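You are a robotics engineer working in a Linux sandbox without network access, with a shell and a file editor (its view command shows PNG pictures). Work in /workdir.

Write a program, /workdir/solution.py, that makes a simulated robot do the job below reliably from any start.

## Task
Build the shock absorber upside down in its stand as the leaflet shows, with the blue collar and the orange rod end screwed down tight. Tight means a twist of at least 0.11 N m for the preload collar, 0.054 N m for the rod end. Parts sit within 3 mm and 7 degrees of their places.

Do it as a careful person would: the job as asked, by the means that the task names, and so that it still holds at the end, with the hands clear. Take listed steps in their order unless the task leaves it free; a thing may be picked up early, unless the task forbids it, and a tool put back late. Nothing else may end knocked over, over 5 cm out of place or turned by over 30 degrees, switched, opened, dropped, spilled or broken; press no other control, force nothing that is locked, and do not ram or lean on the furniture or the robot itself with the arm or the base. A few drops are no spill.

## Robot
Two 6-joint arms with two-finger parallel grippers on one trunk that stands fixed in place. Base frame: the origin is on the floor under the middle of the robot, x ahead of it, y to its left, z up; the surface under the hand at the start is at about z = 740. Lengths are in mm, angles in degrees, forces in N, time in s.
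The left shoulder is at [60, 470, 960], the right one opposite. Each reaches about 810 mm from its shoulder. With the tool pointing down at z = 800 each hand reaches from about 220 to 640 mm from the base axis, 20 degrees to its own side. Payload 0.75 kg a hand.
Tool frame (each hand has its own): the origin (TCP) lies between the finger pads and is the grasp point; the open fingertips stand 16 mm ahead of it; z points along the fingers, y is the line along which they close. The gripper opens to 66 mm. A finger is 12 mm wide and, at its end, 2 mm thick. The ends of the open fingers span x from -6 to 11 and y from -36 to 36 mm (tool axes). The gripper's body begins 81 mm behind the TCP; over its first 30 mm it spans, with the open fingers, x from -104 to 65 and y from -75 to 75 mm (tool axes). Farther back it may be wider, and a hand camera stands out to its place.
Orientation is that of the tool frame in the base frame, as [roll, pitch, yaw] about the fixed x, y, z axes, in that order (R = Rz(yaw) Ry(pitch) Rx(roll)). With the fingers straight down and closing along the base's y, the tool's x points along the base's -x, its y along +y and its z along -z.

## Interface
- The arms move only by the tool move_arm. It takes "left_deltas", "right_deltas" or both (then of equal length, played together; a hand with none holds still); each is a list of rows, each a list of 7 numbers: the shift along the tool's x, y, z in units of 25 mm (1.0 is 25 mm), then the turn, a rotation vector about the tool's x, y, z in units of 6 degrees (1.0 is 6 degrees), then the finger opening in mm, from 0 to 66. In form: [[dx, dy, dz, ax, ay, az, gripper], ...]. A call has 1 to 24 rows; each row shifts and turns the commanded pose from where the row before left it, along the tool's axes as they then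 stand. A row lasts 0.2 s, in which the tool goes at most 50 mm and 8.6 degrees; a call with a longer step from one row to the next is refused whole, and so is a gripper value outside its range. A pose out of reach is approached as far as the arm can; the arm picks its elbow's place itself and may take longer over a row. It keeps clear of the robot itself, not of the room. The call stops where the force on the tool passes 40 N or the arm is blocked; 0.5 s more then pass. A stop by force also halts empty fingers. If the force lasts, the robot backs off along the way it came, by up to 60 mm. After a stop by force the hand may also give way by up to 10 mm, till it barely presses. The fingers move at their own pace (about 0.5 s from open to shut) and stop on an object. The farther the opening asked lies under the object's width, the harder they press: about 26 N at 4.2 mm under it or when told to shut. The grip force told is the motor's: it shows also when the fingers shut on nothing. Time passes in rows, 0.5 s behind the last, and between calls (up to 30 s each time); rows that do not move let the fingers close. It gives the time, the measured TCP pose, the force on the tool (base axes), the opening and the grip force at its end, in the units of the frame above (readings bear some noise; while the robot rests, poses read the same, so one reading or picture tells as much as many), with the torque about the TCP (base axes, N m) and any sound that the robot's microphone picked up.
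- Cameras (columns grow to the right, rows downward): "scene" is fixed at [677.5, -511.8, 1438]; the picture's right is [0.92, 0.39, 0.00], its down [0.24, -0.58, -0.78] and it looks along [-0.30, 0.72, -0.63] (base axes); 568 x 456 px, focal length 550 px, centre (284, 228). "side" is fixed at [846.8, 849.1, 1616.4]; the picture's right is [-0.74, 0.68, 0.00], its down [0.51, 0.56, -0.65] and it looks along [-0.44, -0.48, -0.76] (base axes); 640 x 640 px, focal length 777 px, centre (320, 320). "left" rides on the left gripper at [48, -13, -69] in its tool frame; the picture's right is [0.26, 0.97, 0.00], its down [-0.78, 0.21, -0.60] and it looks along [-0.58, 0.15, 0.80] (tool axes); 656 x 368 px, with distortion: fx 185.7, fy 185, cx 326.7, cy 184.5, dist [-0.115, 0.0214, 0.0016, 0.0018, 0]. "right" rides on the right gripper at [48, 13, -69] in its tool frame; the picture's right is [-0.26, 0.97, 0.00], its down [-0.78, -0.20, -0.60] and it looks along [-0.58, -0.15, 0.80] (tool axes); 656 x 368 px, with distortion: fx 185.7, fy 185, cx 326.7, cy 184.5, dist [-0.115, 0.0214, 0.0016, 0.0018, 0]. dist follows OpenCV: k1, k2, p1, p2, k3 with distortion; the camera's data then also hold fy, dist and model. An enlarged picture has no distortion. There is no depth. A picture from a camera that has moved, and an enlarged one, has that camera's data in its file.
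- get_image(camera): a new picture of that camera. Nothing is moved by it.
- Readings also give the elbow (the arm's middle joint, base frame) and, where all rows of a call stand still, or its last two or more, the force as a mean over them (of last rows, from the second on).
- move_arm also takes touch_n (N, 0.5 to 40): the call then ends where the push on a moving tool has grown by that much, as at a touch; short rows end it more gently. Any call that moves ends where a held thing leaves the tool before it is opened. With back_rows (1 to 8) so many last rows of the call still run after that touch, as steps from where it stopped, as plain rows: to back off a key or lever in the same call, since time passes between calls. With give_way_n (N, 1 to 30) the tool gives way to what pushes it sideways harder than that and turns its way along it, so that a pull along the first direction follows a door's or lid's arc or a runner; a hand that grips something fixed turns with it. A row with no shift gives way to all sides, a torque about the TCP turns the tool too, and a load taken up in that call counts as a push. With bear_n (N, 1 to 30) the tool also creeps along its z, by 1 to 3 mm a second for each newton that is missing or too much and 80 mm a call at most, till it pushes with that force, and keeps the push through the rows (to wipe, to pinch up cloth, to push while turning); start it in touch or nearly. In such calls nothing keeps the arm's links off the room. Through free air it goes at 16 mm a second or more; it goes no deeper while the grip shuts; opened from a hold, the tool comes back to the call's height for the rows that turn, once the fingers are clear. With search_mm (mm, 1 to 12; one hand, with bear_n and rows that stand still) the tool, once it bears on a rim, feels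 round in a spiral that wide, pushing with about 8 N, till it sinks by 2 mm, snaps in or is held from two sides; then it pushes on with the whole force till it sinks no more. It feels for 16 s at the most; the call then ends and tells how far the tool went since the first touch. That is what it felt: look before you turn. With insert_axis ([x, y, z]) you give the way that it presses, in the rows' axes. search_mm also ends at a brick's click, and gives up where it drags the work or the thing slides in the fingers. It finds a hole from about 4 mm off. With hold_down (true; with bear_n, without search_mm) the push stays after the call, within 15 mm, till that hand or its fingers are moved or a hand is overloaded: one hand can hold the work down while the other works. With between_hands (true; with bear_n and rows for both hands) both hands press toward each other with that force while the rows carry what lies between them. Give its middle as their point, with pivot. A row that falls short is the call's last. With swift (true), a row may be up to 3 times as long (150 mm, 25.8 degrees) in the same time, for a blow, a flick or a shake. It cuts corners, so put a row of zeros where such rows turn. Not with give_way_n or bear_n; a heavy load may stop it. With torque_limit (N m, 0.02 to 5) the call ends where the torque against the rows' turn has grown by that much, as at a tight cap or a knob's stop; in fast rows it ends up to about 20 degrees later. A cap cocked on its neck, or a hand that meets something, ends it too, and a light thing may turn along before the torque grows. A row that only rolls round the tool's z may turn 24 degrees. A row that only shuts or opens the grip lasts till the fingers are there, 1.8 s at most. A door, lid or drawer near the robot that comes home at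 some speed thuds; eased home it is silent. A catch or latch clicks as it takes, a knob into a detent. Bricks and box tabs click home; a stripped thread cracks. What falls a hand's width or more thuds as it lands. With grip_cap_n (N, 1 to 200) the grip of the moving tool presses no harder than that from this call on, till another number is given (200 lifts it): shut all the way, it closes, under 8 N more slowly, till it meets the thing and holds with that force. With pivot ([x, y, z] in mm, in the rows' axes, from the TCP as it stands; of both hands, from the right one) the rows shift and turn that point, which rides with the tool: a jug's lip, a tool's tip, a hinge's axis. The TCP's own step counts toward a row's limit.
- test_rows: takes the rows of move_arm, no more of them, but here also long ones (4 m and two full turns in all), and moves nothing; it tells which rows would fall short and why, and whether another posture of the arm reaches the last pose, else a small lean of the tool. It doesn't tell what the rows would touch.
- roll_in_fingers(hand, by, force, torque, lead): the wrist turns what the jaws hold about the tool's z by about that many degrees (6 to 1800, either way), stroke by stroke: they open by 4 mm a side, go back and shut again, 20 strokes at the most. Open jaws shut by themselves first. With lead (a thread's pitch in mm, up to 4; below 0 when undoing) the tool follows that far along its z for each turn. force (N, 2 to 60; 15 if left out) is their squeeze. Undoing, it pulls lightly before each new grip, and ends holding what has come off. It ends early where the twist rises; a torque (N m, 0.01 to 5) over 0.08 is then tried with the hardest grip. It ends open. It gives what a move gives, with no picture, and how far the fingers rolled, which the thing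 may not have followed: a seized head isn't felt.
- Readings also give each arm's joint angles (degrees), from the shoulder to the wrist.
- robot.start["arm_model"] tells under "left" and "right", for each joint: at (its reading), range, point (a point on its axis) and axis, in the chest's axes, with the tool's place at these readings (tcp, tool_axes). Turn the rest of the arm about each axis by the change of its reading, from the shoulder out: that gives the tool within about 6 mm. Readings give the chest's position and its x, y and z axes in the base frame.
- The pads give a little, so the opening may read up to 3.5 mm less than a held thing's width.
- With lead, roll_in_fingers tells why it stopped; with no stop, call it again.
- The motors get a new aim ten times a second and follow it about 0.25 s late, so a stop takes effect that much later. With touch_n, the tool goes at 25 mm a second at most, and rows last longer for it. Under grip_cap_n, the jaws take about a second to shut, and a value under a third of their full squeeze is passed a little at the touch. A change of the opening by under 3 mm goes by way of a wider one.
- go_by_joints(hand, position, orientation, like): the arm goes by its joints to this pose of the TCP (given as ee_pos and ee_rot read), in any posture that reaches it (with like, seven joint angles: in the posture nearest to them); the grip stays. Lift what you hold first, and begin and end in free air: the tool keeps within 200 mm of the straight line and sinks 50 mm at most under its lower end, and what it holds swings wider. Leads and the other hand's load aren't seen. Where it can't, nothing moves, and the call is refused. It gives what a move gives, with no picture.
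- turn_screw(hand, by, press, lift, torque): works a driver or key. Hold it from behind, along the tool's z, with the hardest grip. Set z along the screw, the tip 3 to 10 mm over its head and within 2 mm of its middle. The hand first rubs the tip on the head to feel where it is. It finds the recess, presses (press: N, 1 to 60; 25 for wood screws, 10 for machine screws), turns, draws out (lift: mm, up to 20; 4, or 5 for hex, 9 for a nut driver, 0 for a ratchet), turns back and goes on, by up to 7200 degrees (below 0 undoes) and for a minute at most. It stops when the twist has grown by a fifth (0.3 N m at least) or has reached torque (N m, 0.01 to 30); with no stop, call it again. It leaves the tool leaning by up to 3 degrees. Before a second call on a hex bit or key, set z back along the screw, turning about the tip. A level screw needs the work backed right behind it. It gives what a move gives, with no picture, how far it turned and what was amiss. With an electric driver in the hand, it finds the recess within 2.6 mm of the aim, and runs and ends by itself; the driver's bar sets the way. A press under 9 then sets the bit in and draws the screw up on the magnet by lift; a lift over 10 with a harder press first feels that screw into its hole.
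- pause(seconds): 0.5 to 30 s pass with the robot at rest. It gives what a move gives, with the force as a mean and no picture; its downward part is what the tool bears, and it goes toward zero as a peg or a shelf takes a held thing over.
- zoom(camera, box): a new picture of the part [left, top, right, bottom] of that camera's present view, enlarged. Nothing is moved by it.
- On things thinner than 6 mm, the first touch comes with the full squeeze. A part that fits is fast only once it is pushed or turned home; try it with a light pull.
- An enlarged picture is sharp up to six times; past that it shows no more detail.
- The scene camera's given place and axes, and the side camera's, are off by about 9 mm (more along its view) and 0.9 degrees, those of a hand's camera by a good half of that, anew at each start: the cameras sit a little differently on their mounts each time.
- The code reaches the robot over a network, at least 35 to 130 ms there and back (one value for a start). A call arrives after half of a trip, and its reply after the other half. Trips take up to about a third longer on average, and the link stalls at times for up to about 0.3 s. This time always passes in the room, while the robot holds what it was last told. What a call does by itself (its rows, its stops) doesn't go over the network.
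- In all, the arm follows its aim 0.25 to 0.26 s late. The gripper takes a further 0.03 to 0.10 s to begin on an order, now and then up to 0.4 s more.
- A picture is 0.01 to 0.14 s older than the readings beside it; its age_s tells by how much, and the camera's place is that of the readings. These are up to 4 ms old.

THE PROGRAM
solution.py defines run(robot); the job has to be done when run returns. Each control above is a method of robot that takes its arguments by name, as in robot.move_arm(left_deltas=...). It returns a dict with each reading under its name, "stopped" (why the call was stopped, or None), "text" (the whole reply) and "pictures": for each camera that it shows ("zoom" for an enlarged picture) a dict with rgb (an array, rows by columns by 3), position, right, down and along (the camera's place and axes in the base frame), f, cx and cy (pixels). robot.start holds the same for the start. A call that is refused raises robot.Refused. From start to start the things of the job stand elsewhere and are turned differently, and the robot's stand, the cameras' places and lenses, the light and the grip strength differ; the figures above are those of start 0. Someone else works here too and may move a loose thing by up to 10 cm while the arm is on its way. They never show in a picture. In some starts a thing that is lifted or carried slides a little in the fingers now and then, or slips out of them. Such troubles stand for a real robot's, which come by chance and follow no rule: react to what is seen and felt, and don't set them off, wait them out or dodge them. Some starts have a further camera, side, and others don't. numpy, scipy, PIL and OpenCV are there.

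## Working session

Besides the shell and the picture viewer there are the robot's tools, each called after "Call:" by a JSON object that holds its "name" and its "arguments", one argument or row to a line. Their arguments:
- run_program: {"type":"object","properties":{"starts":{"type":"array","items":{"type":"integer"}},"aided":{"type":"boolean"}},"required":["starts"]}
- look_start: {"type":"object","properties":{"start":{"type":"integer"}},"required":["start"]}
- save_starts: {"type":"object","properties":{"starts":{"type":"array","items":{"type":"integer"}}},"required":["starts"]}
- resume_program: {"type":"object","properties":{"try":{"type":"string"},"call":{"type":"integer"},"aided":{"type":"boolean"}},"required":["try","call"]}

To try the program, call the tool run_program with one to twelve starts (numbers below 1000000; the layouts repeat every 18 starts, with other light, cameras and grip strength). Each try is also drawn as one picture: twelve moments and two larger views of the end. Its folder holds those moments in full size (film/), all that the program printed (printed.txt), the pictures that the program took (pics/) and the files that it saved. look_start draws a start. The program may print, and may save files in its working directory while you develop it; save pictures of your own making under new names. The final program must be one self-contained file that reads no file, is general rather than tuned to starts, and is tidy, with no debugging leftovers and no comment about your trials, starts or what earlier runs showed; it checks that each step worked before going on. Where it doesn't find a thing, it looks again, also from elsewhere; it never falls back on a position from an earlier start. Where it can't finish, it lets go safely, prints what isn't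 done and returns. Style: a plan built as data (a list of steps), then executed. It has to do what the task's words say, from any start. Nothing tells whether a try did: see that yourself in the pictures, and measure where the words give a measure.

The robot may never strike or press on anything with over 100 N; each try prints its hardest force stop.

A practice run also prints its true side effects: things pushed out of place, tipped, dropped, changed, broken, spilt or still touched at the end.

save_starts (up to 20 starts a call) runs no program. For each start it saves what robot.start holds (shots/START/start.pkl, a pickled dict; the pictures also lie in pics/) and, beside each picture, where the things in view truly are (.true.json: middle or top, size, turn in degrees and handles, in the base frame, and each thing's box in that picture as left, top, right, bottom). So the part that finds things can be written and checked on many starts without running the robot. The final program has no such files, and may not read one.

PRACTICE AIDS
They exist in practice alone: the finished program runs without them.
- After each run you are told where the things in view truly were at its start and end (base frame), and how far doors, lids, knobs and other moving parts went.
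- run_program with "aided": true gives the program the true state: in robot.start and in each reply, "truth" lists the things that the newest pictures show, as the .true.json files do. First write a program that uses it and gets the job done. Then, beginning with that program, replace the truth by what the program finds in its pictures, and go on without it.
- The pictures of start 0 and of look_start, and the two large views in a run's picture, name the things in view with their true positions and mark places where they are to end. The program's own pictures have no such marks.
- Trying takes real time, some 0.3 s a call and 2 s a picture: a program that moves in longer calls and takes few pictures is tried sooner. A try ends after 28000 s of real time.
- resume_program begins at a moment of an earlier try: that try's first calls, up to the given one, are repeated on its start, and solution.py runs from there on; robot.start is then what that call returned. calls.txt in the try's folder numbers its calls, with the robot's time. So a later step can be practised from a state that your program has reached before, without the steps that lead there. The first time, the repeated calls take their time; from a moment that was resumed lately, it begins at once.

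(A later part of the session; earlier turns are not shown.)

```bash
cd /workdir; cat src/60_job.py
```

```text
# --------------------------------------------------------------------- job

# Where a hand looks out from, above everything on the bench: x, y to its own side, lean, and yaw to that side.
LOOKOUTS = ((300, 150, 0, -15), (380, 110, 5, -15), (430, 130, 15, -15))
TURNED_LOOKOUTS = ((390, 95, 0, 30), (440, 170, 0, -100))
FAR_LOOKOUTS = ((260, 330, 0, 0), (450, 330, 10, 0), (500, 220, 25, -30), (440, 170, 0, 150))
OVER_SHOCK = TABLE + 175
PARKED = (295, 380, 0, -25)
TILES = ((137, 0, 347, 180), (307, 0, 517, 180))
WIDE = (137, 0, 517, 210)
NEARBY = grid(range(-8, 9), range(-8, 9), [0]) * 1.5
GLIMPSED, SEEN, CLEARLY_SEEN = 0.2, 0.35, 0.55
# The shifts (along the camera's uncertain direction) and turns with which a part is offered to its place.
FEELING_FOR_SHAFT = ((0, 0), (0, 0), (1.5, 0), (-1.5, 0), (3, 0), (-3, 0))
FEELING_FOR_SLOT = ((0, 0), (0, 8), (0, -8), (2, 0), (-2, 0), (0, 16), (0, -16))


def lookout(arm, x, y, lean, yaw, height=1045):
    return shift([x, arm.side * y, height]) @ turn(Z, arm.side * yaw) @ turn(Y, -lean) @ DOWN


class Job:
    def __init__(self, robot):
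        self.arms = [Arm(robot, hand) for hand in ("left", "right")]
        self.bench = Bench()
        self.places = self.bench.places
        self.stand_slid = False
        self.turned = {}
        self.free_twists = [0.03]   # read while a thread ran freely: the wrist's own friction

    # ---- moving about

    def travel(self, arm, goal):
        """Take an arm to a pose, with the other one out of the way."""
        for other in self.arms:
            if other is not arm:
                self.park(other)
        arm.follow(self.bench.route(arm, goal))

    def park(self, arm):
        goal = lookout(arm, *PARKED, height=1090)
        if norm(origin(arm.pose) - origin(goal)) > 30:
            arm.follow(self.bench.route(arm, goal))

    def raise_hands(self):
        for arm in self.arms:
            arm.rise(1060, 25)

    def let_go(self):
        for arm in self.arms:
            if arm.load:
                self.set_down(arm)

    def withdraw(self):
        for arm in self.arms:
            self.park(arm)

    # ---- looking

    def calibrate(self):
        sightings = []
        for arm in self.arms:
            mounted, before = False, len(sightings)
            for where in LOOKOUTS[::-1] + TURNED_LOOKOUTS:
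                self.travel(arm, lookout(arm, *where))
                mounted = mounted or arm.find_mount()
                wide = arm.view(WIDE)
                for kind in (STAND, HOLDER) if mounted else ():
                    sure, pose = spot(wide, kind)
                    if sure > GLIMPSED:
                        view = arm.look(carry(pose, kind.corners()), 8)
                        sure, pose = refine(view, kind, [pose], np.array([10, 10, 10, 4, 4, 4]))
                    if sure > CLEARLY_SEEN:
                        sightings.append((arm, kind, arm.pose, pose))
            if len(sightings) < before + 2:
                raise Trouble(f"the {arm.hand} camera saw too little of the stand and the holder")
        calibrate(sightings)

    def survey(self, *wanted):
        """Find all loose things; where a wanted one is missing, look from farther afield too."""
        loose = [kind for kind in (STAND, HOLDER, LEAFLET, BODY, SPRING, COLLAR, ROD_END, SEAT, BUMP_STOP)
                 if kind not in self.bench.built and (kind in PARTS or kind not in self.places)]
        views = []
        for lookouts in (LOOKOUTS, TURNED_LOOKOUTS + FAR_LOOKOUTS):
            for arm in sorted(self.arms, key=lambda arm: abs(origin(arm.pose)[1])):
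                arm.opening = 66
                for where in lookouts:
                    self.travel(arm, lookout(arm, *where))
                    views += [arm.view(box) for box in TILES]
            for kind in loose:
                self.places.pop(kind, None)
            missing = [kind for kind in loose if not self.recognise(kind, views) and kind in (wanted or loose)]
            if not missing:
                break
        self.bench.chart([view.behind(self.bench.blinds()) for view in views])
        if missing:
            raise Trouble("cannot find the " + ", ".join(kind.name for kind in missing))
        self.bench.builder = min(self.arms, key=lambda arm: arm.distance(origin(self.places[STAND])))

    def recognise(self, kind, views):
        """Note where a thing shows best in these views. Gives whether it shows at all."""
        def allowed(point):
            return on_bench(point) and not (kind is COLLAR and self.bench.over(STAND, point, -22))

        blinds = self.bench.blinds(kind) if kind in PARTS else []
        sure, pose = ranked(spot(view.behind(blinds), kind, allowed) for view in views)[0]
        if sure > SEEN:
            self.places[kind] = self.bench.rested(kind, pose) if kind in PARTS else levelled(pose)
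        return sure > SEEN

    def examine(self, arm, kind, any_way_up=False):
        """Measure a loose thing from close by. Gives how far it is from how it was thought to lie."""
        old = self.places[kind]
        upright = angle_between(axis_of(old), Z) < 5
        view = arm.look(carry(old, kind.corners()), 14).behind(self.bench.blinds(kind))
        guesses, spread = [old], np.array([5, 5, 0.3, 0.3, 0.3, 8 * (kind is not BODY)])
        if any_way_up:
            middle = kind.middle(old)
            guesses += [shift([*middle[:2], self.bench.floor(middle)]) @ pose for pose in kind.attitudes(True)]
        if kind is BODY and not upright:
            guesses = old @ turn(Z, np.arange(0, 180, 20))
        if any_way_up or not upright:
            spread = np.array([5, 5, 1, 5, 5, 15])
        sure, pose = refine(view, kind, guesses, spread, shifts=NEARBY)
        if sure > SEEN:
            pose = pose @ turn(Z, 180 * (pose[:3, 0] @ old[:3, 0] < 0))
            self.places[kind] = self.bench.rested(kind, pose) if any_way_up else pose
            tilt = angle_between(axis_of(self.places[kind]), axis_of(old))
            return max(norm(kind.middle(pose) - kind.middle(old)), abs(wrap(tilt, 180 if kind.reversible else 360)) / 2)
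        if not self.recognise(kind, [arm.view(WIDE)]):
            if kind in PARTS:
                del self.places[kind]
            raise Trouble(f"the {kind.name} is not where it was")
        return np.inf

    def examine_stand(self, arm):
        """Measure the stand, and so the shock in it, from where this arm is. Gives how far it has moved."""
        old = levelled(self.places[STAND])
        blinds, spread = self.bench.blinds() + arm.blinds(), np.array([5, 5, 3, 0.03, 0.03, 10])
        view = arm.look(carry(old, STAND.corners()), 10).behind(blinds)
        sure, pose = refine(view, STAND, [old], spread, 4, NEARBY)
        if sure < CLEARLY_SEEN:
            elsewhere, guess = spot(arm.look(carry(old, STAND.corners()), 110).behind(arm.blinds()), STAND)
            if elsewhere > GLIMPSED:
                view = arm.look(carry(guess, STAND.corners()), 10).behind(arm.blinds())
                sure, pose = ranked([(sure, pose), refine(view, STAND, [levelled(guess)], spread, 4, NEARBY)])[0]
        if sure < SEEN:
            raise Trouble("the stand is not where it was")
        moved = pose @ inverse(self.places[STAND])
        for kind in (STAND, *self.bench.built):
            self.places[kind] = moved @ self.places[kind]
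        return norm(origin(pose - old)[:2])

    def examine_shaft(self, arm):
        """Measure how the body leans in its slot."""
        body = self.bench.seated(BODY)
        view = arm.look(carry(body, BODY.corners()), 8).behind(self.bench.blinds(BODY) + arm.blinds())
        self.places[BODY] = fit([(view, BODY.shape[1:])], body, np.array([0.1, 0.1, 0.1, 0.2, 0.2, 0]), body, 1.5)

    def examine_load(self, arm):
        """Measure how the held part sits in the fingers. Gives by how many degrees it has swung in them."""
        kind = arm.load
        if not arm.holds():
            raise Trouble(f"the {kind.name} has slipped from the fingers")
        held, pad = arm.pose @ arm.load_pose, carry(arm.pose, HANDLING[kind].pad())
        view = arm.look(carry(held, kind.corners()), 8).behind(self.bench.blinds(kind))
        plumb = arm.pose @ turn(Y, heading(-arm.pose[2, [2, 0]]))
        swings, needed = [0], SEEN
        if arm.gap > 10:
            spread, slides = [2, 0.1, 2, 0.1, 3, 0.1], 0.7 * grid(range(-7, 8), [0], range(-7, 15))
            swings, needed = np.linspace(-30, 30, 2 * int(max(kind.height, 40) / 5) + 1), CLEARLY_SEEN
        elif kind in self.places:   # a narrow gap shows only one edge: trust the height while the part stands,
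            spread, slides = [2, 0.05, 0, 0, 0, 0], 0.5 * np.outer(range(-6, 7), X)
        else:                       # and from then on take it to slide straight down
            spread, slides = [0, 0.05, 2, 0, 0, 0], 0.7 * np.outer(range(-4, 15), Z)
        sure, pose = refine(view, kind, [held], np.array(spread), 1.5, axes=plumb)
        if sure < 0.75:
            slides, tried = slides @ plumb[:3, :3].T, []
            for guess in turned_about(held, pad, np.outer(swings, plumb[:3, 1])):
                scores = view.boldness(kind.shape, guess, slides)
                tried.append((scores.max(), shift(slides[scores.argmax()]) @ guess))
            surer, guess = refine(view, kind, [each for _, each in ranked(tried)[:5]], np.array(spread), 1, axes=plumb)
            if surer > max(sure + 0.07, needed):
                sure, pose = surer, guess
        if sure > SEEN:
            arm.load_pose = inverse(arm.pose) @ pose
        return angle_between(axis_of(held), axis_of(arm.pose @ arm.load_pose))

    def examine_mounted(self, arm, kind, heights):
        """Look for a part on the shock, about these heights over its place. Gives whether it is there."""
        seated = self.bench.seated(kind)
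        guesses = seated @ shift(np.outer(heights, Z))
        view = arm.look(carry(guesses, kind.corners()), 10).behind(self.bench.blinds(kind))
        if kind is BODY:
            view.blinds.append((STAND.shape, self.places[STAND]))
        if kind is ROD_END:
            guesses = [guess @ turn(Z, yaw) for guess in guesses for yaw in kind.yaws]
        sure, pose = refine(view, kind, guesses, np.array([0.5, 0.5, 2, 0.5, 0.5, 15 * (kind is ROD_END)]))
        there = sure > SEEN and norm(origin(inverse(seated) @ pose)[:2]) < 4
        if there:
            self.places[kind] = pose
        return there

    def inspect(self, kind):
        """Look for a part on the shock, from several sides if need be. Gives its height over its place, or None."""
        arm = self.bench.builder
        heights = [HANDLING[kind].thread]
        for viewpoint in self.bench.viewpoints():
            self.travel(arm, viewpoint)
            self.examine_stand(arm)
            if self.examine_mounted(arm, kind, heights):
                return origin(inverse(self.bench.seated(kind)) @ self.places[kind])[2]
            heights = np.arange(0, self.bench.way_in(kind) + 5, 5)
        return None

    # ---- taking and putting

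    def choose_grasp(self, kind):
        """Take a part straight to its place where that is easy; else have either arm set it down handier first."""
        bench, handling = self.bench, HANDLING[kind]
        if kind is STAND:
            return bench.grasp(bench.builder, kind, lambda *_: (None, np.zeros(1)), 0, handling.lean)
        best = min((bench.grasp(arm, kind, bench.mounting_costs, 0, handling.lean)
                    for arm in (self.arms if kind is BODY else [bench.builder])), key=lambda grasp: grasp.cost)
        detour = 7 + min(10, bench.mounting_costs(bench.builder, kind, handling.grips(0)[:1])[1].min())
        for least_lean, most_lean in ((0, 60), (75, 145), (155, 180))[kind is BODY:]:
            if best.cost < (np.inf if least_lean else detour + 1):
                break
            for arm in self.arms:
                grasp = bench.grasp(arm, kind, bench.resting_costs, least_lean, most_lean)
                if grasp.cost + detour < best.cost:
                    best = replace(grasp, cost=grasp.cost + detour, direct=False)
        return best

    def approach(self, kind):
        """Bring open fingers close over a thing that has been seen twice in the same place."""
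        moved = np.inf
        for _ in range(8):
            grasp = self.choose_grasp(kind)
            if grasp.arm is None:
                for arm in self.arms:
                    arm.snags.clear()
                if kind in PARTS:
                    del self.places[kind]
                raise Trouble(f"no hand can get at the {kind.name}")
            arm, self.places[kind] = grasp.arm, grasp.place
            arm.opening = float(HANDLING[kind].width(grasp.grip)) + 14
            self.travel(arm, backed(grasp.place @ grasp.grip, 90))
            if moved > 20:
                moved = self.examine(arm, kind, kind not in (STAND, BODY))
                if kind is BODY:
                    self.align_with_holder(arm)
                continue
            arm.move(backed(grasp.place @ grasp.grip, 28))
            moved = self.examine(arm, kind, kind.may_lean())
            if moved < 5:
                return grasp
        raise Trouble(f"the {kind.name} does not stay put")

    def align_with_holder(self, arm):
        """A body standing in the holder hides its tab, which lies along the holder."""
        body = self.places[BODY]
        if axis_of(body)[2] > 0.9:
            holder = shift((origin(body) - carry(self.places[HOLDER], HOLDER.patch)) * [1, 1, 0]) @ self.places[HOLDER]
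            view = arm.look(carry(holder, HOLDER.corners()), 14).behind(self.bench.blinds())
            sure, pose = refine(view, HOLDER, [holder], np.array([5, 5, 0.3, 0.3, 0.3, 8]))
            self.places[HOLDER] = pose if sure > SEEN else holder
            if sure < SEEN:
                self.recognise(HOLDER, [arm.view(WIDE)])
            self.places[BODY] = shift(origin(body)) @ turn(Z, yaw_of(self.places[HOLDER]))

    def take(self, kind):
        """Grip a thing where it lies."""
        grasp = self.approach(kind)
        arm, pad = grasp.arm, HANDLING[kind].pad()

        def goal():
            place = self.places[kind]
            if HANDLING[kind].is_round():
                place = shift(kind.middle(place) - kind.middle(grasp.place)) @ grasp.place
            return place @ grasp.grip

        arm.settle(backed(goal(), 18), pad, 2)
        arm.move(backed(goal(), 5), 6)
        arm.settle(goal(), pad)
        if self.examine(arm, kind) > 5:
            raise Trouble(f"the {kind.name} has moved")
        arm.settle(goal(), pad)
        held = inverse(arm.pose) @ goal() @ inverse(grasp.grip)
        held[1, 3] = inverse(grasp.grip)[1, 3]
        arm.pinch(HANDLING[kind].width(grasp.grip))
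        arm.load, arm.load_pose = kind, held
        if not arm.holds():
            arm.snags.append(arm.pose)
            raise Trouble(f"the fingers missed the {kind.name}")
        return grasp

    def lift(self, arm):
        """Lift a part just gripped. Seen where it still stands, it also tells the hand's true height."""
        kind = arm.load
        self.examine_load(arm)
        place = self.bench.lifted_from = self.places.pop(kind)
        if axis_of(place)[2] > 0.99:
            arm.trim(0.6 * np.clip(carry(place - arm.pose @ arm.load_pose, Z * HANDLING[kind].hold)[2], -4, 4))
        start, foot = arm.pose, origin(arm.load_pose)
        for height in (6, 12, 18) if kind is BODY else ():
            arm.nudge(foot, carry(start, foot) - carry(arm.pose, foot), (origin(arm.pose) - origin(start))[2] - height)
        arm.move(arm.raised(start, origin(start)[2] + 35), 10)
        self.examine_load(arm)

    def set_down(self, arm):
        """Put the held part on a bare spot."""
        kind = arm.load
        for leeway in (5, 8, 14, 20, 30):
            grip = inverse(arm.load_pose)
            targets, costs = self.bench.resting_costs(arm, kind, backed(grip, np.c_[[0, 4, 12]]))
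            if np.isinf(costs.min()):
                break
            target = targets[(costs + [0, 10, 20]).min(1).argmin()]
            self.travel(arm, shift(Z * 30) @ target @ inverse(arm.load_pose))
            if self.examine_load(arm) > leeway:
                continue
            arm.move(shift(Z * 12) @ target @ inverse(arm.load_pose), 8)
            arm.lower(origin(arm.load_pose), shift(origin(target)), origin(target)[2] - 0.5, 3, 5)
            if origin(arm.pose @ arm.load_pose)[2] < origin(target)[2] + leeway:
                arm.release(14)
                self.places[kind] = levelled(target) if axis_of(target)[2] > 0.5 else target
                arm.move(backed(arm.pose, 50), 12)
                return
            self.bench.room = np.minimum(self.bench.room, norm(self.bench.CELLS - origin(target)) - 20)
            arm.rise(origin(arm.pose)[2] + 30)
        raise Trouble(f"the {kind.name} cannot be set down as it is held")

    def hover(self, arm):
        """Bring the held part over its place and measure both. Gives the turn in which it can go in, if any."""
        kind, bench = arm.load, self.bench
        for _ in range(4):
            targets, costs = bench.mounting_costs(arm, kind, inverse(arm.load_pose)[None])
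            if np.isinf(costs.min()) or angle_between(axis_of(arm.load_pose), -Z) > HANDLING[kind].lean * 1.3 + 5:
                break
            target = targets[costs.argmin()]
            spin = inverse(bench.seated(kind)) @ target
            goal = hovering(target @ inverse(arm.load_pose), bench.way_in(kind) + 18)
            self.travel(arm, arm.raised(goal, 0))
            swung, moved = self.examine_load(arm), self.examine_stand(arm)
            if swung < 6 and moved < 15:
                return spin
        return None

    def insert(self, arm):
        """Lower the held part into its place and let go of it there; feel about for it if need be."""
        kind, handling, way_in = arm.load, HANDLING[arm.load], self.bench.way_in(arm.load)

        def foot():
            return origin(inverse(self.bench.seated(kind)) @ arm.pose @ arm.load_pose)

        def lower(height, step, tolerance):
            line = shift(offset * unit(arm.pose[:3, 0] * [1, 1, 0])) @ self.bench.seated(kind)
            return arm.lower(origin(arm.load_pose), line, origin(line)[2] + height, step, tolerance)

        for offset, yaw in FEELING_FOR_SLOT if kind is BODY else FEELING_FOR_SHAFT:
            spin = self.hover(arm)
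            if spin is None:
                break
            if kind is not BODY:
                self.examine_shaft(arm)
            entry = self.bench.seated(kind) @ shift(Z * (way_in + 12)) @ spin @ turn(Z, yaw)
            arm.move(arm.reaching(entry @ inverse(arm.load_pose)), 8)
            lower(way_in + 5, 4, 1.5)
            if self.examine_load(arm) < 6 and (foot()[2] > way_in or norm(foot()[:2]) < 2):
                if lower(way_in - 4, 2.5, 0.6) and lower(handling.thread + 6, 8, 2):
                    lower(handling.thread + 0.5, 3, 1.2)
                self.examine_load(arm)
            if foot()[2] < handling.caught and norm(foot()[:2]) < 4 + abs(offset):
                self.leave(arm)
                return
            arm.rise(origin(arm.pose)[2] + way_in + 14 - foot()[2])
        if kind is not BODY:
            self.set_down(arm)
        raise Trouble(f"the {kind.name} does not go into its place")

    def leave(self, arm):
        """Let go of a part that is in its place; the rod end is first given a start on its thread."""
        kind = arm.load
        self.turned[kind] = 90 * (kind is ROD_END)
        if self.turned[kind]:
            arm.bear(7)
            arm.roll(self.turned[kind], 12)
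        arm.bear(min(arm.push, 1))
        arm.release()
        arm.move(arm.reaching(backed(arm.pose, 30)), 10)
        arm.rise(OVER_SHOCK, 20)

    def come_down(self, kind):
        """Bring the builder's open fingers down over a part on the shock."""
        arm = self.bench.builder
        arm.opening = HANDLING[kind].opening()
        for _ in range(3):
            self.travel(arm, arm.raised(self.bench.stroke(kind)[0], OVER_SHOCK))
            if self.examine_stand(arm) < 8:
                arm.move(arm.reaching(backed(self.bench.stroke(kind)[0], 12)), 15)
                return
        raise Trouble("the stand does not stay put")

    def grip_mounted(self, kind, tool):
        """Grip a part on the shock, with the hand turned like the pose tool."""
        arm, handling = self.bench.builder, HANDLING[kind]
        arm.roll(arm.linkage.angles(tool)[5] - arm.angles[5], 22)
        self.examine_stand(arm)
        self.examine_mounted(arm, kind, [origin(inverse(self.bench.seated(kind)) @ self.places[kind])[2]])
        tools = self.bench.rolling_costs(kind, self.places[kind])[0]
        arm.settle(shift(origin(tools[0]) - origin(tool)) @ tool, handling.pad() * Z, 1.2)
        arm.grip(0)
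        if not -3.8 < arm.gap - handling.width(inverse(self.places[kind]) @ arm.pose) < 1.2:
            raise Trouble(f"the fingers missed the {kind.name}")

    def pull_off(self, kind):
        """Take a part that has stuck too high off the shock again."""
        arm = self.bench.builder
        self.come_down(kind)
        self.grip_mounted(kind, self.bench.stroke(kind)[0])
        arm.load, arm.load_pose = kind, inverse(arm.pose) @ self.places.pop(kind)
        arm.rise(OVER_SHOCK + HANDLING[kind].hold)

    # ---- the steps

    def position_stand(self):
        """Slide the stand a little if the builder lacks the reach or the room to screw where it is."""
        if self.stand_slid or not self.bench.stand_shift().any():
            return
        arm = self.take(STAND).arm
        self.stand_slid = True
        arm.drag(self.bench.stand_shift())
        self.places[STAND] = levelled(arm.pose @ arm.load_pose)
        arm.release(30)
        arm.move(arm.raised(backed(arm.pose, 80), 0), 12)
        self.examine_stand(arm)

    def mount(self, kind):
        """Bring a part to its place on the shock and see that it is there."""
        for _ in range(10):
            holding = [arm for arm in self.arms if arm.load is kind]
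            if holding:
                self.insert(holding[0])
                continue
            if kind not in self.places or self.bench.over(STAND, kind.middle(self.places[kind]), -30):
                self.places.pop(kind, None)
                height = self.inspect(kind)
                if height is None:
                    self.survey(kind)
                elif height > HANDLING[kind].thread + 4:
                    self.pull_off(kind)
                else:
                    self.bench.built.append(kind)
                    return
                continue
            grasp = self.take(kind)
            self.lift(grasp.arm)
            if not grasp.direct:
                self.set_down(grasp.arm)
        raise Trouble(f"the {kind.name} is still not in its place")

    def tighten(self, kind):
        """Screw a part down, stroke by stroke, until it is tight."""
        arm, handling = self.bench.builder, HANDLING[kind]
        self.come_down(kind)
        resisted = 0
        for _ in range(40):
            to_go = handling.winding() - self.turned.setdefault(kind, 0)
            if to_go < -1080:
                break
            tool, length = self.bench.stroke(kind)
            self.grip_mounted(kind, tool)
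            first, across = arm.angles[5], 90 * round((yaw_of(self.places[kind]) - yaw_of(arm.pose)) / 90)
            self.run_down(arm, first + min(length, to_go - 50))
            resisted = resisted + 1 if self.pull_tight(arm, handling, first + length) else 0
            self.turned[kind] += arm.angles[5] - first
            self.places[kind] = self.places[kind] @ turn(Z, yaw_of(arm.pose) + across - yaw_of(self.places[kind]))
            arm.bear(1)
            arm.grip(handling.opening())
            early = self.turned[kind] < handling.winding() - 150
            if resisted >= (2 if early else 1):
                arm.rise(OVER_SHOCK, 15)
                return
        raise Trouble(f"the {kind.name} turns without getting tight")

    def run_down(self, arm, last):
        """Turn a part briskly along the free stretch of its thread, up to the tool roll last."""
        arm.bear(6)
        while arm.angles[5] < last - 3:
            if arm.roll(min(110, last - arm.angles[5]), 16, torque_limit=0.15):
                return
            self.free_twists.append(arm.twist)

    def pull_tight(self, arm, handling, last):
        """Turn a part gently up to the tool roll last, holding the stand down. Gives whether it became tight."""
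        yaw, lowest, twists = yaw_of(self.places[STAND]), origin(arm.pose)[2] - 4, [0]
        while arm.angles[5] < last - 3 and (len(twists) < 6 or origin(arm.pose)[2] > lowest):
            arm.bear(max(arm.push, handling.press))
            arm.roll(min(3 if twists[-1] > 0.4 * handling.twist else 8, last - arm.angles[5]), 11)
            twists.append(arm.twist - np.median(self.free_twists))
            if min(twists[-2:]) > handling.twist or twists[-1] > handling.twist + 0.1:
                return True
            if twists[-1] > 0.4 * handling.twist or len(twists) % 3 == 0:
                self.examine_stand(arm)
                if wrap(yaw - yaw_of(self.places[STAND])) > 5:
                    return True
        return False

    def look_over(self):
        height = self.inspect(ROD_END)
        if height is None or abs(height) > 3:
            raise Trouble("the rod end is not seen in its place")

    def recover(self):
        """After a trouble, open fingers that hold no loose part, and lift the hands clear."""
        for arm in self.arms:
            if arm.opening == 0 and (arm.load is STAND or not arm.holds()):
                arm.bear(min(arm.push, 2))
                arm.release(max(14, 40 - arm.gap))
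            height = OVER_SHOCK + (HANDLING[arm.load].hold if arm.load else 0)
            if origin(arm.pose)[2] < height - 10:
                arm.rise(height, 12)


@dataclass(frozen=True)
class Step:
    what: str
    action: object
    arguments: tuple = ()
    tries: int = 6


PLAN = [
    Step("raise the hands", Job.raise_hands),
    Step("calibrate cameras and arms", Job.calibrate, tries=2),
    Step("find the things", Job.survey, tries=2),
    Step("bring the stand within reach", Job.position_stand),
    Step("put the shock body into the stand", Job.mount, (BODY,)),
    Step("put the preload collar on", Job.mount, (COLLAR,)),
    Step("screw the preload collar tight", Job.tighten, (COLLAR,)),
    Step("put the bump stop on", Job.mount, (BUMP_STOP,)),
    Step("put the coil spring on", Job.mount, (SPRING,)),
    Step("put the spring seat on", Job.mount, (SEAT,)),
    Step("put the rod end on", Job.mount, (ROD_END,)),
    Step("screw the rod end tight", Job.tighten, (ROD_END,)),
    Step("look the finished shock over", Job.look_over, tries=2),
    Step("take the hands clear", Job.withdraw),
]
WIND_DOWN = [
    Step("put down what is held", Job.let_go, tries=2),
    Step("take the hands clear", Job.withdraw, tries=2),
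]


def perform(robot, job, step):
    """Try a step until it works. Gives whether it did."""
    for attempt in range(step.tries + 1):
        try:
            if attempt:
                job.recover()
            if attempt < step.tries:
                step.action(job, *step.arguments)
                return True
        except (Trouble, robot.Refused) as trouble:
            print(f"{step.what}: {trouble}")
    return False


def run(robot):
    job = Job(robot)
    for number, step in enumerate(PLAN):
        if not perform(robot, job, step):
            for last_step in WIND_DOWN:
                perform(robot, job, last_step)
            print("Not done: " + "; ".join(step.what for step in PLAN[number:]))
            return
    print("The shock absorber is built.")
```

```bash
cd /workdir; cat src/50_bench.py
```

```text
# ------------------------------------------------------ the bench, planning

def skin(shape, spacing):
    """Points spread over the sides and tops of a shape."""
    points = []
    for piece in (piece for piece in shape if not piece.flat):
        rings = piece.corners.reshape(2, -1, 3)
        sides = np.roll(rings, -1, 1) - rings

        def shares(length):
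            return np.linspace(0, 1, int(length.max() / spacing) + 2)[:, None, None]

        lower, upper = ((ring + shares(norm(sides)) * side).reshape(-1, 3) for ring, side in zip(rings, sides))
        points += [upper + shares(norm(way)) * way for way in (lower - upper, upper.mean(0) - upper)]
    points = np.vstack([each.reshape(-1, 3) for each in points])
    points = points[np.argsort(-points[:, 2], kind="stable")]
    return points[np.unique(np.round(points / spacing), axis=0, return_index=True)[1]]


def levelled(pose):
    return shift([*origin(pose)[:2], TABLE]) @ turn(Z, yaw_of(pose))


def squared_up(kind, pose):
    """A thing's pose with a slight tilt taken out, and with its own y axis level if it is round."""
    axis = axis_of(pose) * (-1 if kind.reversible and axis_of(pose)[2] < 0 else 1)
    tilt = angle_between(axis, Z)
    tilt -= wrap(tilt, 90) * (abs(wrap(tilt, 90)) < 7)
    frame = turn(Z, heading(axis)) @ turn(Y, tilt)
    if len(kind.yaws) > 1:
        frame = turn(swing(axis, axis_of(frame))) @ shift(-origin(pose)) @ pose
    return shift(kind.middle(pose)) @ frame @ shift(-Z * kind.height / 2)


def hovering(poses, height):
    """Tool poses raised, and drawn aside so that the camera sees past what the fingers hold."""
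    return shift(Z * height - 22 * unit(poses[..., :3, 0] * [1, 1, 0])) @ poses


def backed(poses, distance):
    return poses @ shift(-Z * distance)


@dataclass
class Grasp:
    """A way to take a thing: place is the thing's pose, grip the tool's pose in the thing's frame."""

    cost: float
    arm: Arm = None
    place: np.ndarray = None
    grip: np.ndarray = None
    direct: bool = True         # whether it goes straight to its place, or is set down first


class Bench:
    """What is known to be on the bench, and the search for poses that keep clear of it."""

    CELL = 5
    ROWS, COLUMNS = np.arange(180, 680, CELL), np.arange(-480, 480, CELL)
    CELLS = grid(ROWS, COLUMNS, [TABLE])
    SKINS = {kind: skin(kind.shape[kind is HOLDER:], 15 if kind is LEAFLET else 5)
             for kind in (STAND, HOLDER, LEAFLET, *PARTS)}

    def __init__(self):
        self.places = {}
        self.built = []
        self.builder = None
        self.lifted_from = np.eye(4)
        self.room = np.zeros(len(self.CELLS))
        self.clutter = np.zeros((0, 3))

    def blinds(self, *but):
        return [(kind.shape, pose) for kind, pose in self.places.items() if kind in PARTS and kind not in but]

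    def over(self, kind, points, margin):
        """Which points lie over a thing, or within margin of that."""
        if kind not in self.places:
            return np.zeros(points.shape[:-1], bool)
        frame = levelled(self.places[kind])
        corners = carry(inverse(frame) @ self.places[kind], kind.corners())[:, :2]
        local = carry(inverse(frame), points)[..., :2]
        return ((local > corners.min(0) - margin) & (local < corners.max(0) + margin)).all(-1)

    def floor(self, points, margin=1.5):
        return TABLE + np.maximum(6.0 * self.over(HOLDER, points, margin), 14.0 * self.over(STAND, points, margin))

    def rested(self, kind, pose):
        """A part's pose, squared up, and set on the floor under it unless it is aslant."""
        pose = squared_up(kind, pose)
        lowest = carry(pose, kind.corners())[:, 2].min()
        floors = self.floor(kind.middle(pose) + grid((-4, 4), (-4, 4), [0]), 0)
        aslant = abs(wrap(angle_between(axis_of(pose), Z), 90)) > 1
        level = np.clip(lowest, TABLE, TABLE + 6) if aslant else floors[abs(floors - lowest).argmin()]
        return shift(Z * (level + kind.corners()[:, 2].min() * abs(axis_of(pose)[2]) - lowest)) @ pose

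    def chart(self, views):
        """Map the bare bench and, with a guess at its height, whatever else lies there."""
        seen, bare, coloured = np.zeros((3, len(self.CELLS)), bool)
        for view in views:
            shown, pixels = view.shows(self.CELLS), view.project(self.CELLS)[None]
            seen |= shown
            bare |= shown & (sample(view.colour("bench"), pixels)[0] > 0.5)
            coloured |= shown & (sample(view.colour("yellow") + view.colour("blue"), pixels)[0] > 0.5)
        known = np.any([self.over(kind, self.CELLS, 10) for kind in self.places], 0)

        def patches(cells):
            image = cells.reshape(len(self.ROWS), -1).astype(np.uint8)
            return cv2.morphologyEx(image, cv2.MORPH_OPEN, np.ones((3, 3), np.uint8))

        self.room = self.CELL * cv2.distanceTransform(1 - patches(~bare & ~known), cv2.DIST_L2, 5).ravel()
        clutter = patches(seen & ~bare & ~known)
        clutter[1::2] = clutter[:, 1::2] = 0
        clutter = clutter.ravel() > 0
        self.clutter = np.vstack([self.CELLS[clutter] + 12 * Z, self.CELLS[clutter & ~coloured] + 42 * Z])

    def clearance(self, arm, angles, opening, points, load=()):
        """How near the hand, its load (pieces in the tool's frame) and the arm come to points, up to 40 mm."""
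        pieces = gripper(opening) + list(load)
        normals = np.vstack([piece.normals for piece in pieces])
        offsets = np.concatenate([piece.offsets + 4 * (piece.middle[2] < -70) for piece in pieces])
        high = points[points[:, 2] > TABLE + 100]
        result = []
        for elbow, pose in zip(*arm.linkage.joints(angles)):
            local = (points - origin(pose)) @ pose[:3, :3]
            local = local[(local[:, 2] < (100 if load else 40)) & (norm(local[:, :2]) < 150)]
            nearest = (local @ normals.T - offsets).reshape(-1, 6).max(1).min(initial=40)
            wrist = carry(pose, -Z * arm.linkage.tool)
            for a, b, radius in ((arm.linkage.shoulder, elbow, 45), (elbow, wrist, 35)):
                along = np.clip((high - a) @ (b - a) / norm(b - a) ** 2, 0, 1)
                nearest = (norm(high - a - np.outer(along, b - a)) - radius).min(initial=nearest)
            result.append(nearest)
        return np.array(result)

    def solids(self, *but):
        return np.vstack([np.zeros((0, 3))] + [carry(pose, self.SKINS[kind])
                                               for kind, pose in self.places.items() if kind not in but])

    def cost(self, arm, poses, opening, *but):
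        """How awkward and how tight tool poses are; infinite where they are impossible."""
        angles = arm.linkage.angles(poses.reshape(-1, 4, 4))
        corners = np.vstack([piece.corners for piece in gripper(opening)])
        placed = carry(poses.reshape(-1, 4, 4), corners)
        above = placed[..., 2] - self.floor(placed) - np.where(corners[:, 2] > 0, 0, 6)
        cost = arm.strain(angles) + np.where(above.min(1) > -0.7, 2 * ramp(above.min(1), 1.2, -0.7), np.inf)
        leaflet = self.solids(*(kind for kind in self.places if kind is not LEAFLET))
        for points, least, ample, weight in ((leaflet, 4, 35, 4), (self.solids(LEAFLET, *but), 0.3, 9, 4),
                                             (self.clutter, -np.inf, 14, 8)):
            possible = np.isfinite(cost)
            if possible.any():
                clear = self.clearance(arm, angles[possible], opening, points)
                cost[possible] += np.where(clear > least, weight * ramp(clear, ample, max(least, -6)) ** 2, np.inf)
        return cost.reshape(poses.shape[:-2])

    def route(self, arm, goal):
        """Joint angles that lead to a pose: directly where there is room, else straight up and over the top."""
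        load = []
        if arm.load:
            load = [slab(0, arm.load.height, 2 * arm.load.radius, 2 * arm.load.radius, at=arm.load_pose)]
        corners = np.vstack([piece.corners for piece in gripper(arm.gap) + load])
        points = np.vstack([self.solids(), self.clutter + 20 * Z])

        def through(poses, fineness):
            stops = arm.linkage.angles(np.array(poses))
            rows = (abs(np.diff(stops, axis=0)) @ [0.3, 0.3, 0.2, 0.15, 0.15, 0.15] * fineness).astype(int) + 1
            return np.vstack([np.linspace(a, b, n + 1)[1:] for a, b, n in zip(stops, stops[1:], rows)])

        def shortfall(poses):
            """How much room is lacking on a way; less is asked for near its ends."""
            path = through(poses[:1] + poses, 3)
            tools = arm.linkage.pose(path)
            clear = np.min([self.clearance(arm, path, arm.gap, points, load), arm.trunk_gap(path) + 20,
                            carry(tools, corners)[..., 2].min(1) - TABLE - 6], 0)
            wanted = [max(2, clear[end] - 2) + 0.15 * norm(origin(tools - tools[end])) for end in (0, -1)]
            return (np.minimum(np.min(wanted, 0), 22) - clear).max()

        rise, routes = [arm.pose], []
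        for height in np.arange(min(origin(arm.pose)[2], origin(goal)[2]), 1130, 30):
            if height > origin(arm.pose)[2]:
                rise.append(arm.raised(arm.pose, height))
            rest = [arm.raised(goal, height), goal] if height > origin(goal)[2] else [goal]
            routes.append((shortfall(rise[-1:] + rest), through(rise + rest, 1)))
            if routes[-1][0] <= 0:
                break
        lacking, path = min(routes, key=lambda route: route[0])
        if lacking > 18:
            arm.snags.append(goal)
            raise Trouble(f"there is no free way for the {arm.hand} arm")
        return path

    def seated(self, kind):
        """The pose that a part has in its place."""
        if kind is BODY or BODY not in self.built:
            return self.places[STAND] @ shift(Z * HANDLING[kind].level)
        return self.places[BODY] @ shift(Z * (HANDLING[kind].level - HANDLING[BODY].level))

    def way_in(self, kind):
        """How far over its place a part meets the slot or the tip of the shaft."""
        return (STAND.height if kind is BODY else HANDLING[BODY].level + BODY.height) - HANDLING[kind].level

    def mounting_costs(self, arm, kind, grips):
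        """The turns in which a part can go to its place, and the cost of each with each grip."""
        handling = HANDLING[kind]
        targets = self.seated(kind) @ turn(Z, np.arange(0, 360, 180 if kind is BODY else 15))
        down = shift(Z * handling.thread) @ targets[:, None] @ grips
        entry = shift(Z * (self.way_in(kind) + 10)) @ targets[:, None] @ grips
        stages = [down, entry, hovering(entry, 8)]
        if kind is ROD_END:
            stages = [arm.reaching(stage) for stage in stages + [down @ turn(Z, angle) for angle in (30, 60, 90)]]
        return targets, np.max([self.cost(arm, stage, handling.opening(), kind) for stage in stages], 0)

    def bare_spots(self, arm, kind):
        """Up to four (point, cost) where an arm could leave a part for the builder."""
        usable = (self.room >= 20) & (self.builder.distance(self.CELLS) < 572) & (self.CELLS[:, 0] > 255)
        cells, room = self.CELLS[usable], self.room[usable]
        for margin in range(60, 15, -10):
            for other in (other for other in self.places if other is not kind):
                taken = self.over(other, cells, margin + (60 if other is LEAFLET else -5 if other is HOLDER else 5))
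                room = np.where(taken, np.minimum(room, margin - 10), room)
        costs = (6 * ramp(room, 55, 10) ** 2 + 2 * ramp(self.builder.distance(cells), 520, 572) ** 2
                 + 4 * ramp(arm.distance(cells), 540, 720)
                 + norm(cells - origin(self.places.get(kind, self.lifted_from))) / 200)
        costs[room < 20] = np.inf
        spots = []
        while len(spots) < 4 and np.isfinite(costs).any():
            spots.append((cells[costs.argmin()], costs.min()))
            costs[norm(cells - spots[-1][0]) < 50] = np.inf
        if not spots:
            raise Trouble(f"there is no room to set the {kind.name} down")
        return spots

    def resting_costs(self, arm, kind, grips):
        """Poses for a part on the bare bench, and the cost of each with each grip.

        They are upright if the grip allows; else the part lies so that the next grip gets it further.
        """
        handling, lean, across = HANDLING[kind], angle_between(axis_of(grips[0]), -Z), grips[0, :3, 1]
        upright = lean < (35 if kind is BODY else 70)
        tilts = np.arange(-handling.rights, handling.rights + 1, 10) if upright else (-90, 90) if lean < 150 else (180,)
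        ways = list(product(self.bare_spots(arm, kind), range(0, 360, 30), np.radians(tilts)))
        targets = np.array([shift(spot + Z * (kind.radius * abs(np.sin(tilt)) + kind.height * abs(np.cos(tilt)) / 2))
                            @ turn(Z, yaw) @ turn(across, np.degrees(tilt)) @ shift(-Z * kind.height / 2)
                            for (spot, _), yaw, tilt in ways])
        extra = np.array([cost + 14 * abs(tilt) * upright for (_, cost), _, tilt in ways])
        if not upright:
            later = np.vstack([handling.grips(side * (tilts[-1] - 40), 2) for side in (-1, 1)])
            later = targets[:, None] @ later[abs(later[:, :3, 1] @ across) > 0.99]
            extra += self.cost(self.builder, later, handling.opening(), kind).min(1)
        down = targets[:, None] @ grips
        above = arm.strain(arm.linkage.angles(hovering(down, 50)))
        return targets, np.maximum(self.cost(arm, down, handling.opening(), kind), above) + extra[:, None]

    def grasp(self, arm, kind, placing_costs, least_lean, most_lean):
        """The cheapest way for an arm to take a thing, counting what it then costs to put it down."""
        handling, place = HANDLING[kind], squared_up(kind, self.places[kind])
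        ends = [place]
        if kind.reversible and axis_of(place)[2] < 0.5:
            ends.append(place @ shift(Z * kind.height) @ DOWN)
        best = Grasp(np.inf)
        leans = dict.fromkeys(side * lean for lean in range(least_lean, most_lean + 1, 5) for side in (-1, 1))
        for lean, shallower, end in product(leans, (0, 2, 4), ends):
            extra = (wrap(lean, 90 if least_lean else 360) / 18) ** 2 + 0.6 * shallower
            if extra >= best.cost:
                continue
            grips = handling.grips(lean, shallower)
            tools = end @ grips
            stages = (tools, backed(tools, 25), backed(tools, 90), shift(Z * 35) @ tools)
            costs = np.max([self.cost(arm, stage, handling.opening(), kind) for stage in stages], 0)
            costs += extra + (np.degrees(tools[:, 2, 1]) / 7) ** 2 + (handling.width(grips) - handling.widths[1]) / 2
            if costs.min() < best.cost:
                costs += placing_costs(arm, kind, grips if kind is BODY and not least_lean else grips[:1])[1].min(0)
            if costs.min() < best.cost:
                best = Grasp(costs.min(), arm, end, grips[costs.argmin()])
        return best

    def rolling_costs(self, kind, place):
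        """The builder's upright grips on a threaded part, from its first tool roll to its last, and their costs."""
        tool = shift(carry(place, Z * HANDLING[kind].hold) + Z * PAD_Z) @ turn(Z, yaw_of(place)) @ DOWN
        tool = self.builder.reaching(tool)
        roll = self.builder.linkage.angles(tool)[5] - self.builder.offsets[5]
        tools = tool @ turn(Z, np.arange(np.ceil(-16.2 - roll / 10), 17 - roll / 10) * 10)
        costs = self.cost(self.builder, tools, HANDLING[kind].opening(), STAND, *PARTS)
        return tools, costs + angle_between(axis_of(tool), -Z)

    def stroke(self, kind):
        """The tool's pose at the start of a long, free stroke on a part on the shock, and the stroke's angle."""
        tools, costs = self.rolling_costs(kind, self.places[kind])
        sides = np.round(abs(wrap(yaw_of(tools) - yaw_of(self.places[kind]), 180)) / 10)
        extra = np.select([sides == 0, sides == 9], [0, 2], np.inf) if kind is ROD_END else 0 * sides
        cost, first, last = min((costs[first:last + 1].max() + extra[first] + 100 / (last - first), first, last)
                                for last in range(len(tools)) for first in range(last - 2))
        if not np.isfinite(cost):
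            raise Trouble(f"there is no room to turn the {kind.name}")
        return tools[first], 10 * (last - first)

    def viewpoints(self):
        """Up to three poses from which the builder can look down on the shock, the handiest first."""
        arm = self.builder
        poses = hovering(self.rolling_costs(ROD_END, self.seated(ROD_END))[0], 30)
        poses = np.array([arm.raised(pose, 0) for pose in poses])
        rolls = arm.linkage.angles(poses)[:, 5]
        costs = self.cost(arm, poses, 66, STAND, *PARTS) + abs(rolls - arm.angles[5]) / 100
        chosen = []
        while len(chosen) < 3 and np.isfinite(costs).any():
            chosen.append(poses[costs.argmin()])
            costs[abs(rolls - rolls[costs.argmin()]) < 45] = np.inf
        return chosen

    def stand_shift(self):
        """The shift of the stand, none or 36 mm, that gives the builder room and reach to screw."""
        stand = self.places[STAND]
        others = np.vstack([self.solids(STAND), self.clutter, carry(self.places[HOLDER], skin(HOLDER.shape, 10))])
        others = others[others[:, 2] < TABLE + 20]

        def cost(way):
            place = shift(way) @ stand
            room = norm(np.maximum(abs(carry(inverse(place), others)[:, :2]) - [44, 32], 0)).min() - 4
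            rolling = [np.minimum(self.rolling_costs(kind, place @ shift(Z * HANDLING[kind].level))[1], 10).mean()
                       for kind in (COLLAR, ROD_END)]
            return sum(rolling) + (3.5 + 6 * ramp(room, 10, 0) if way.any() else 0)

        ways = [np.zeros(3)]
        if cost(ways[0]) > 3.5:
            ways += list(carry(turn(Z, np.arange(0, 360, 15)), X * 36))
        return min(ways, key=cost)
```

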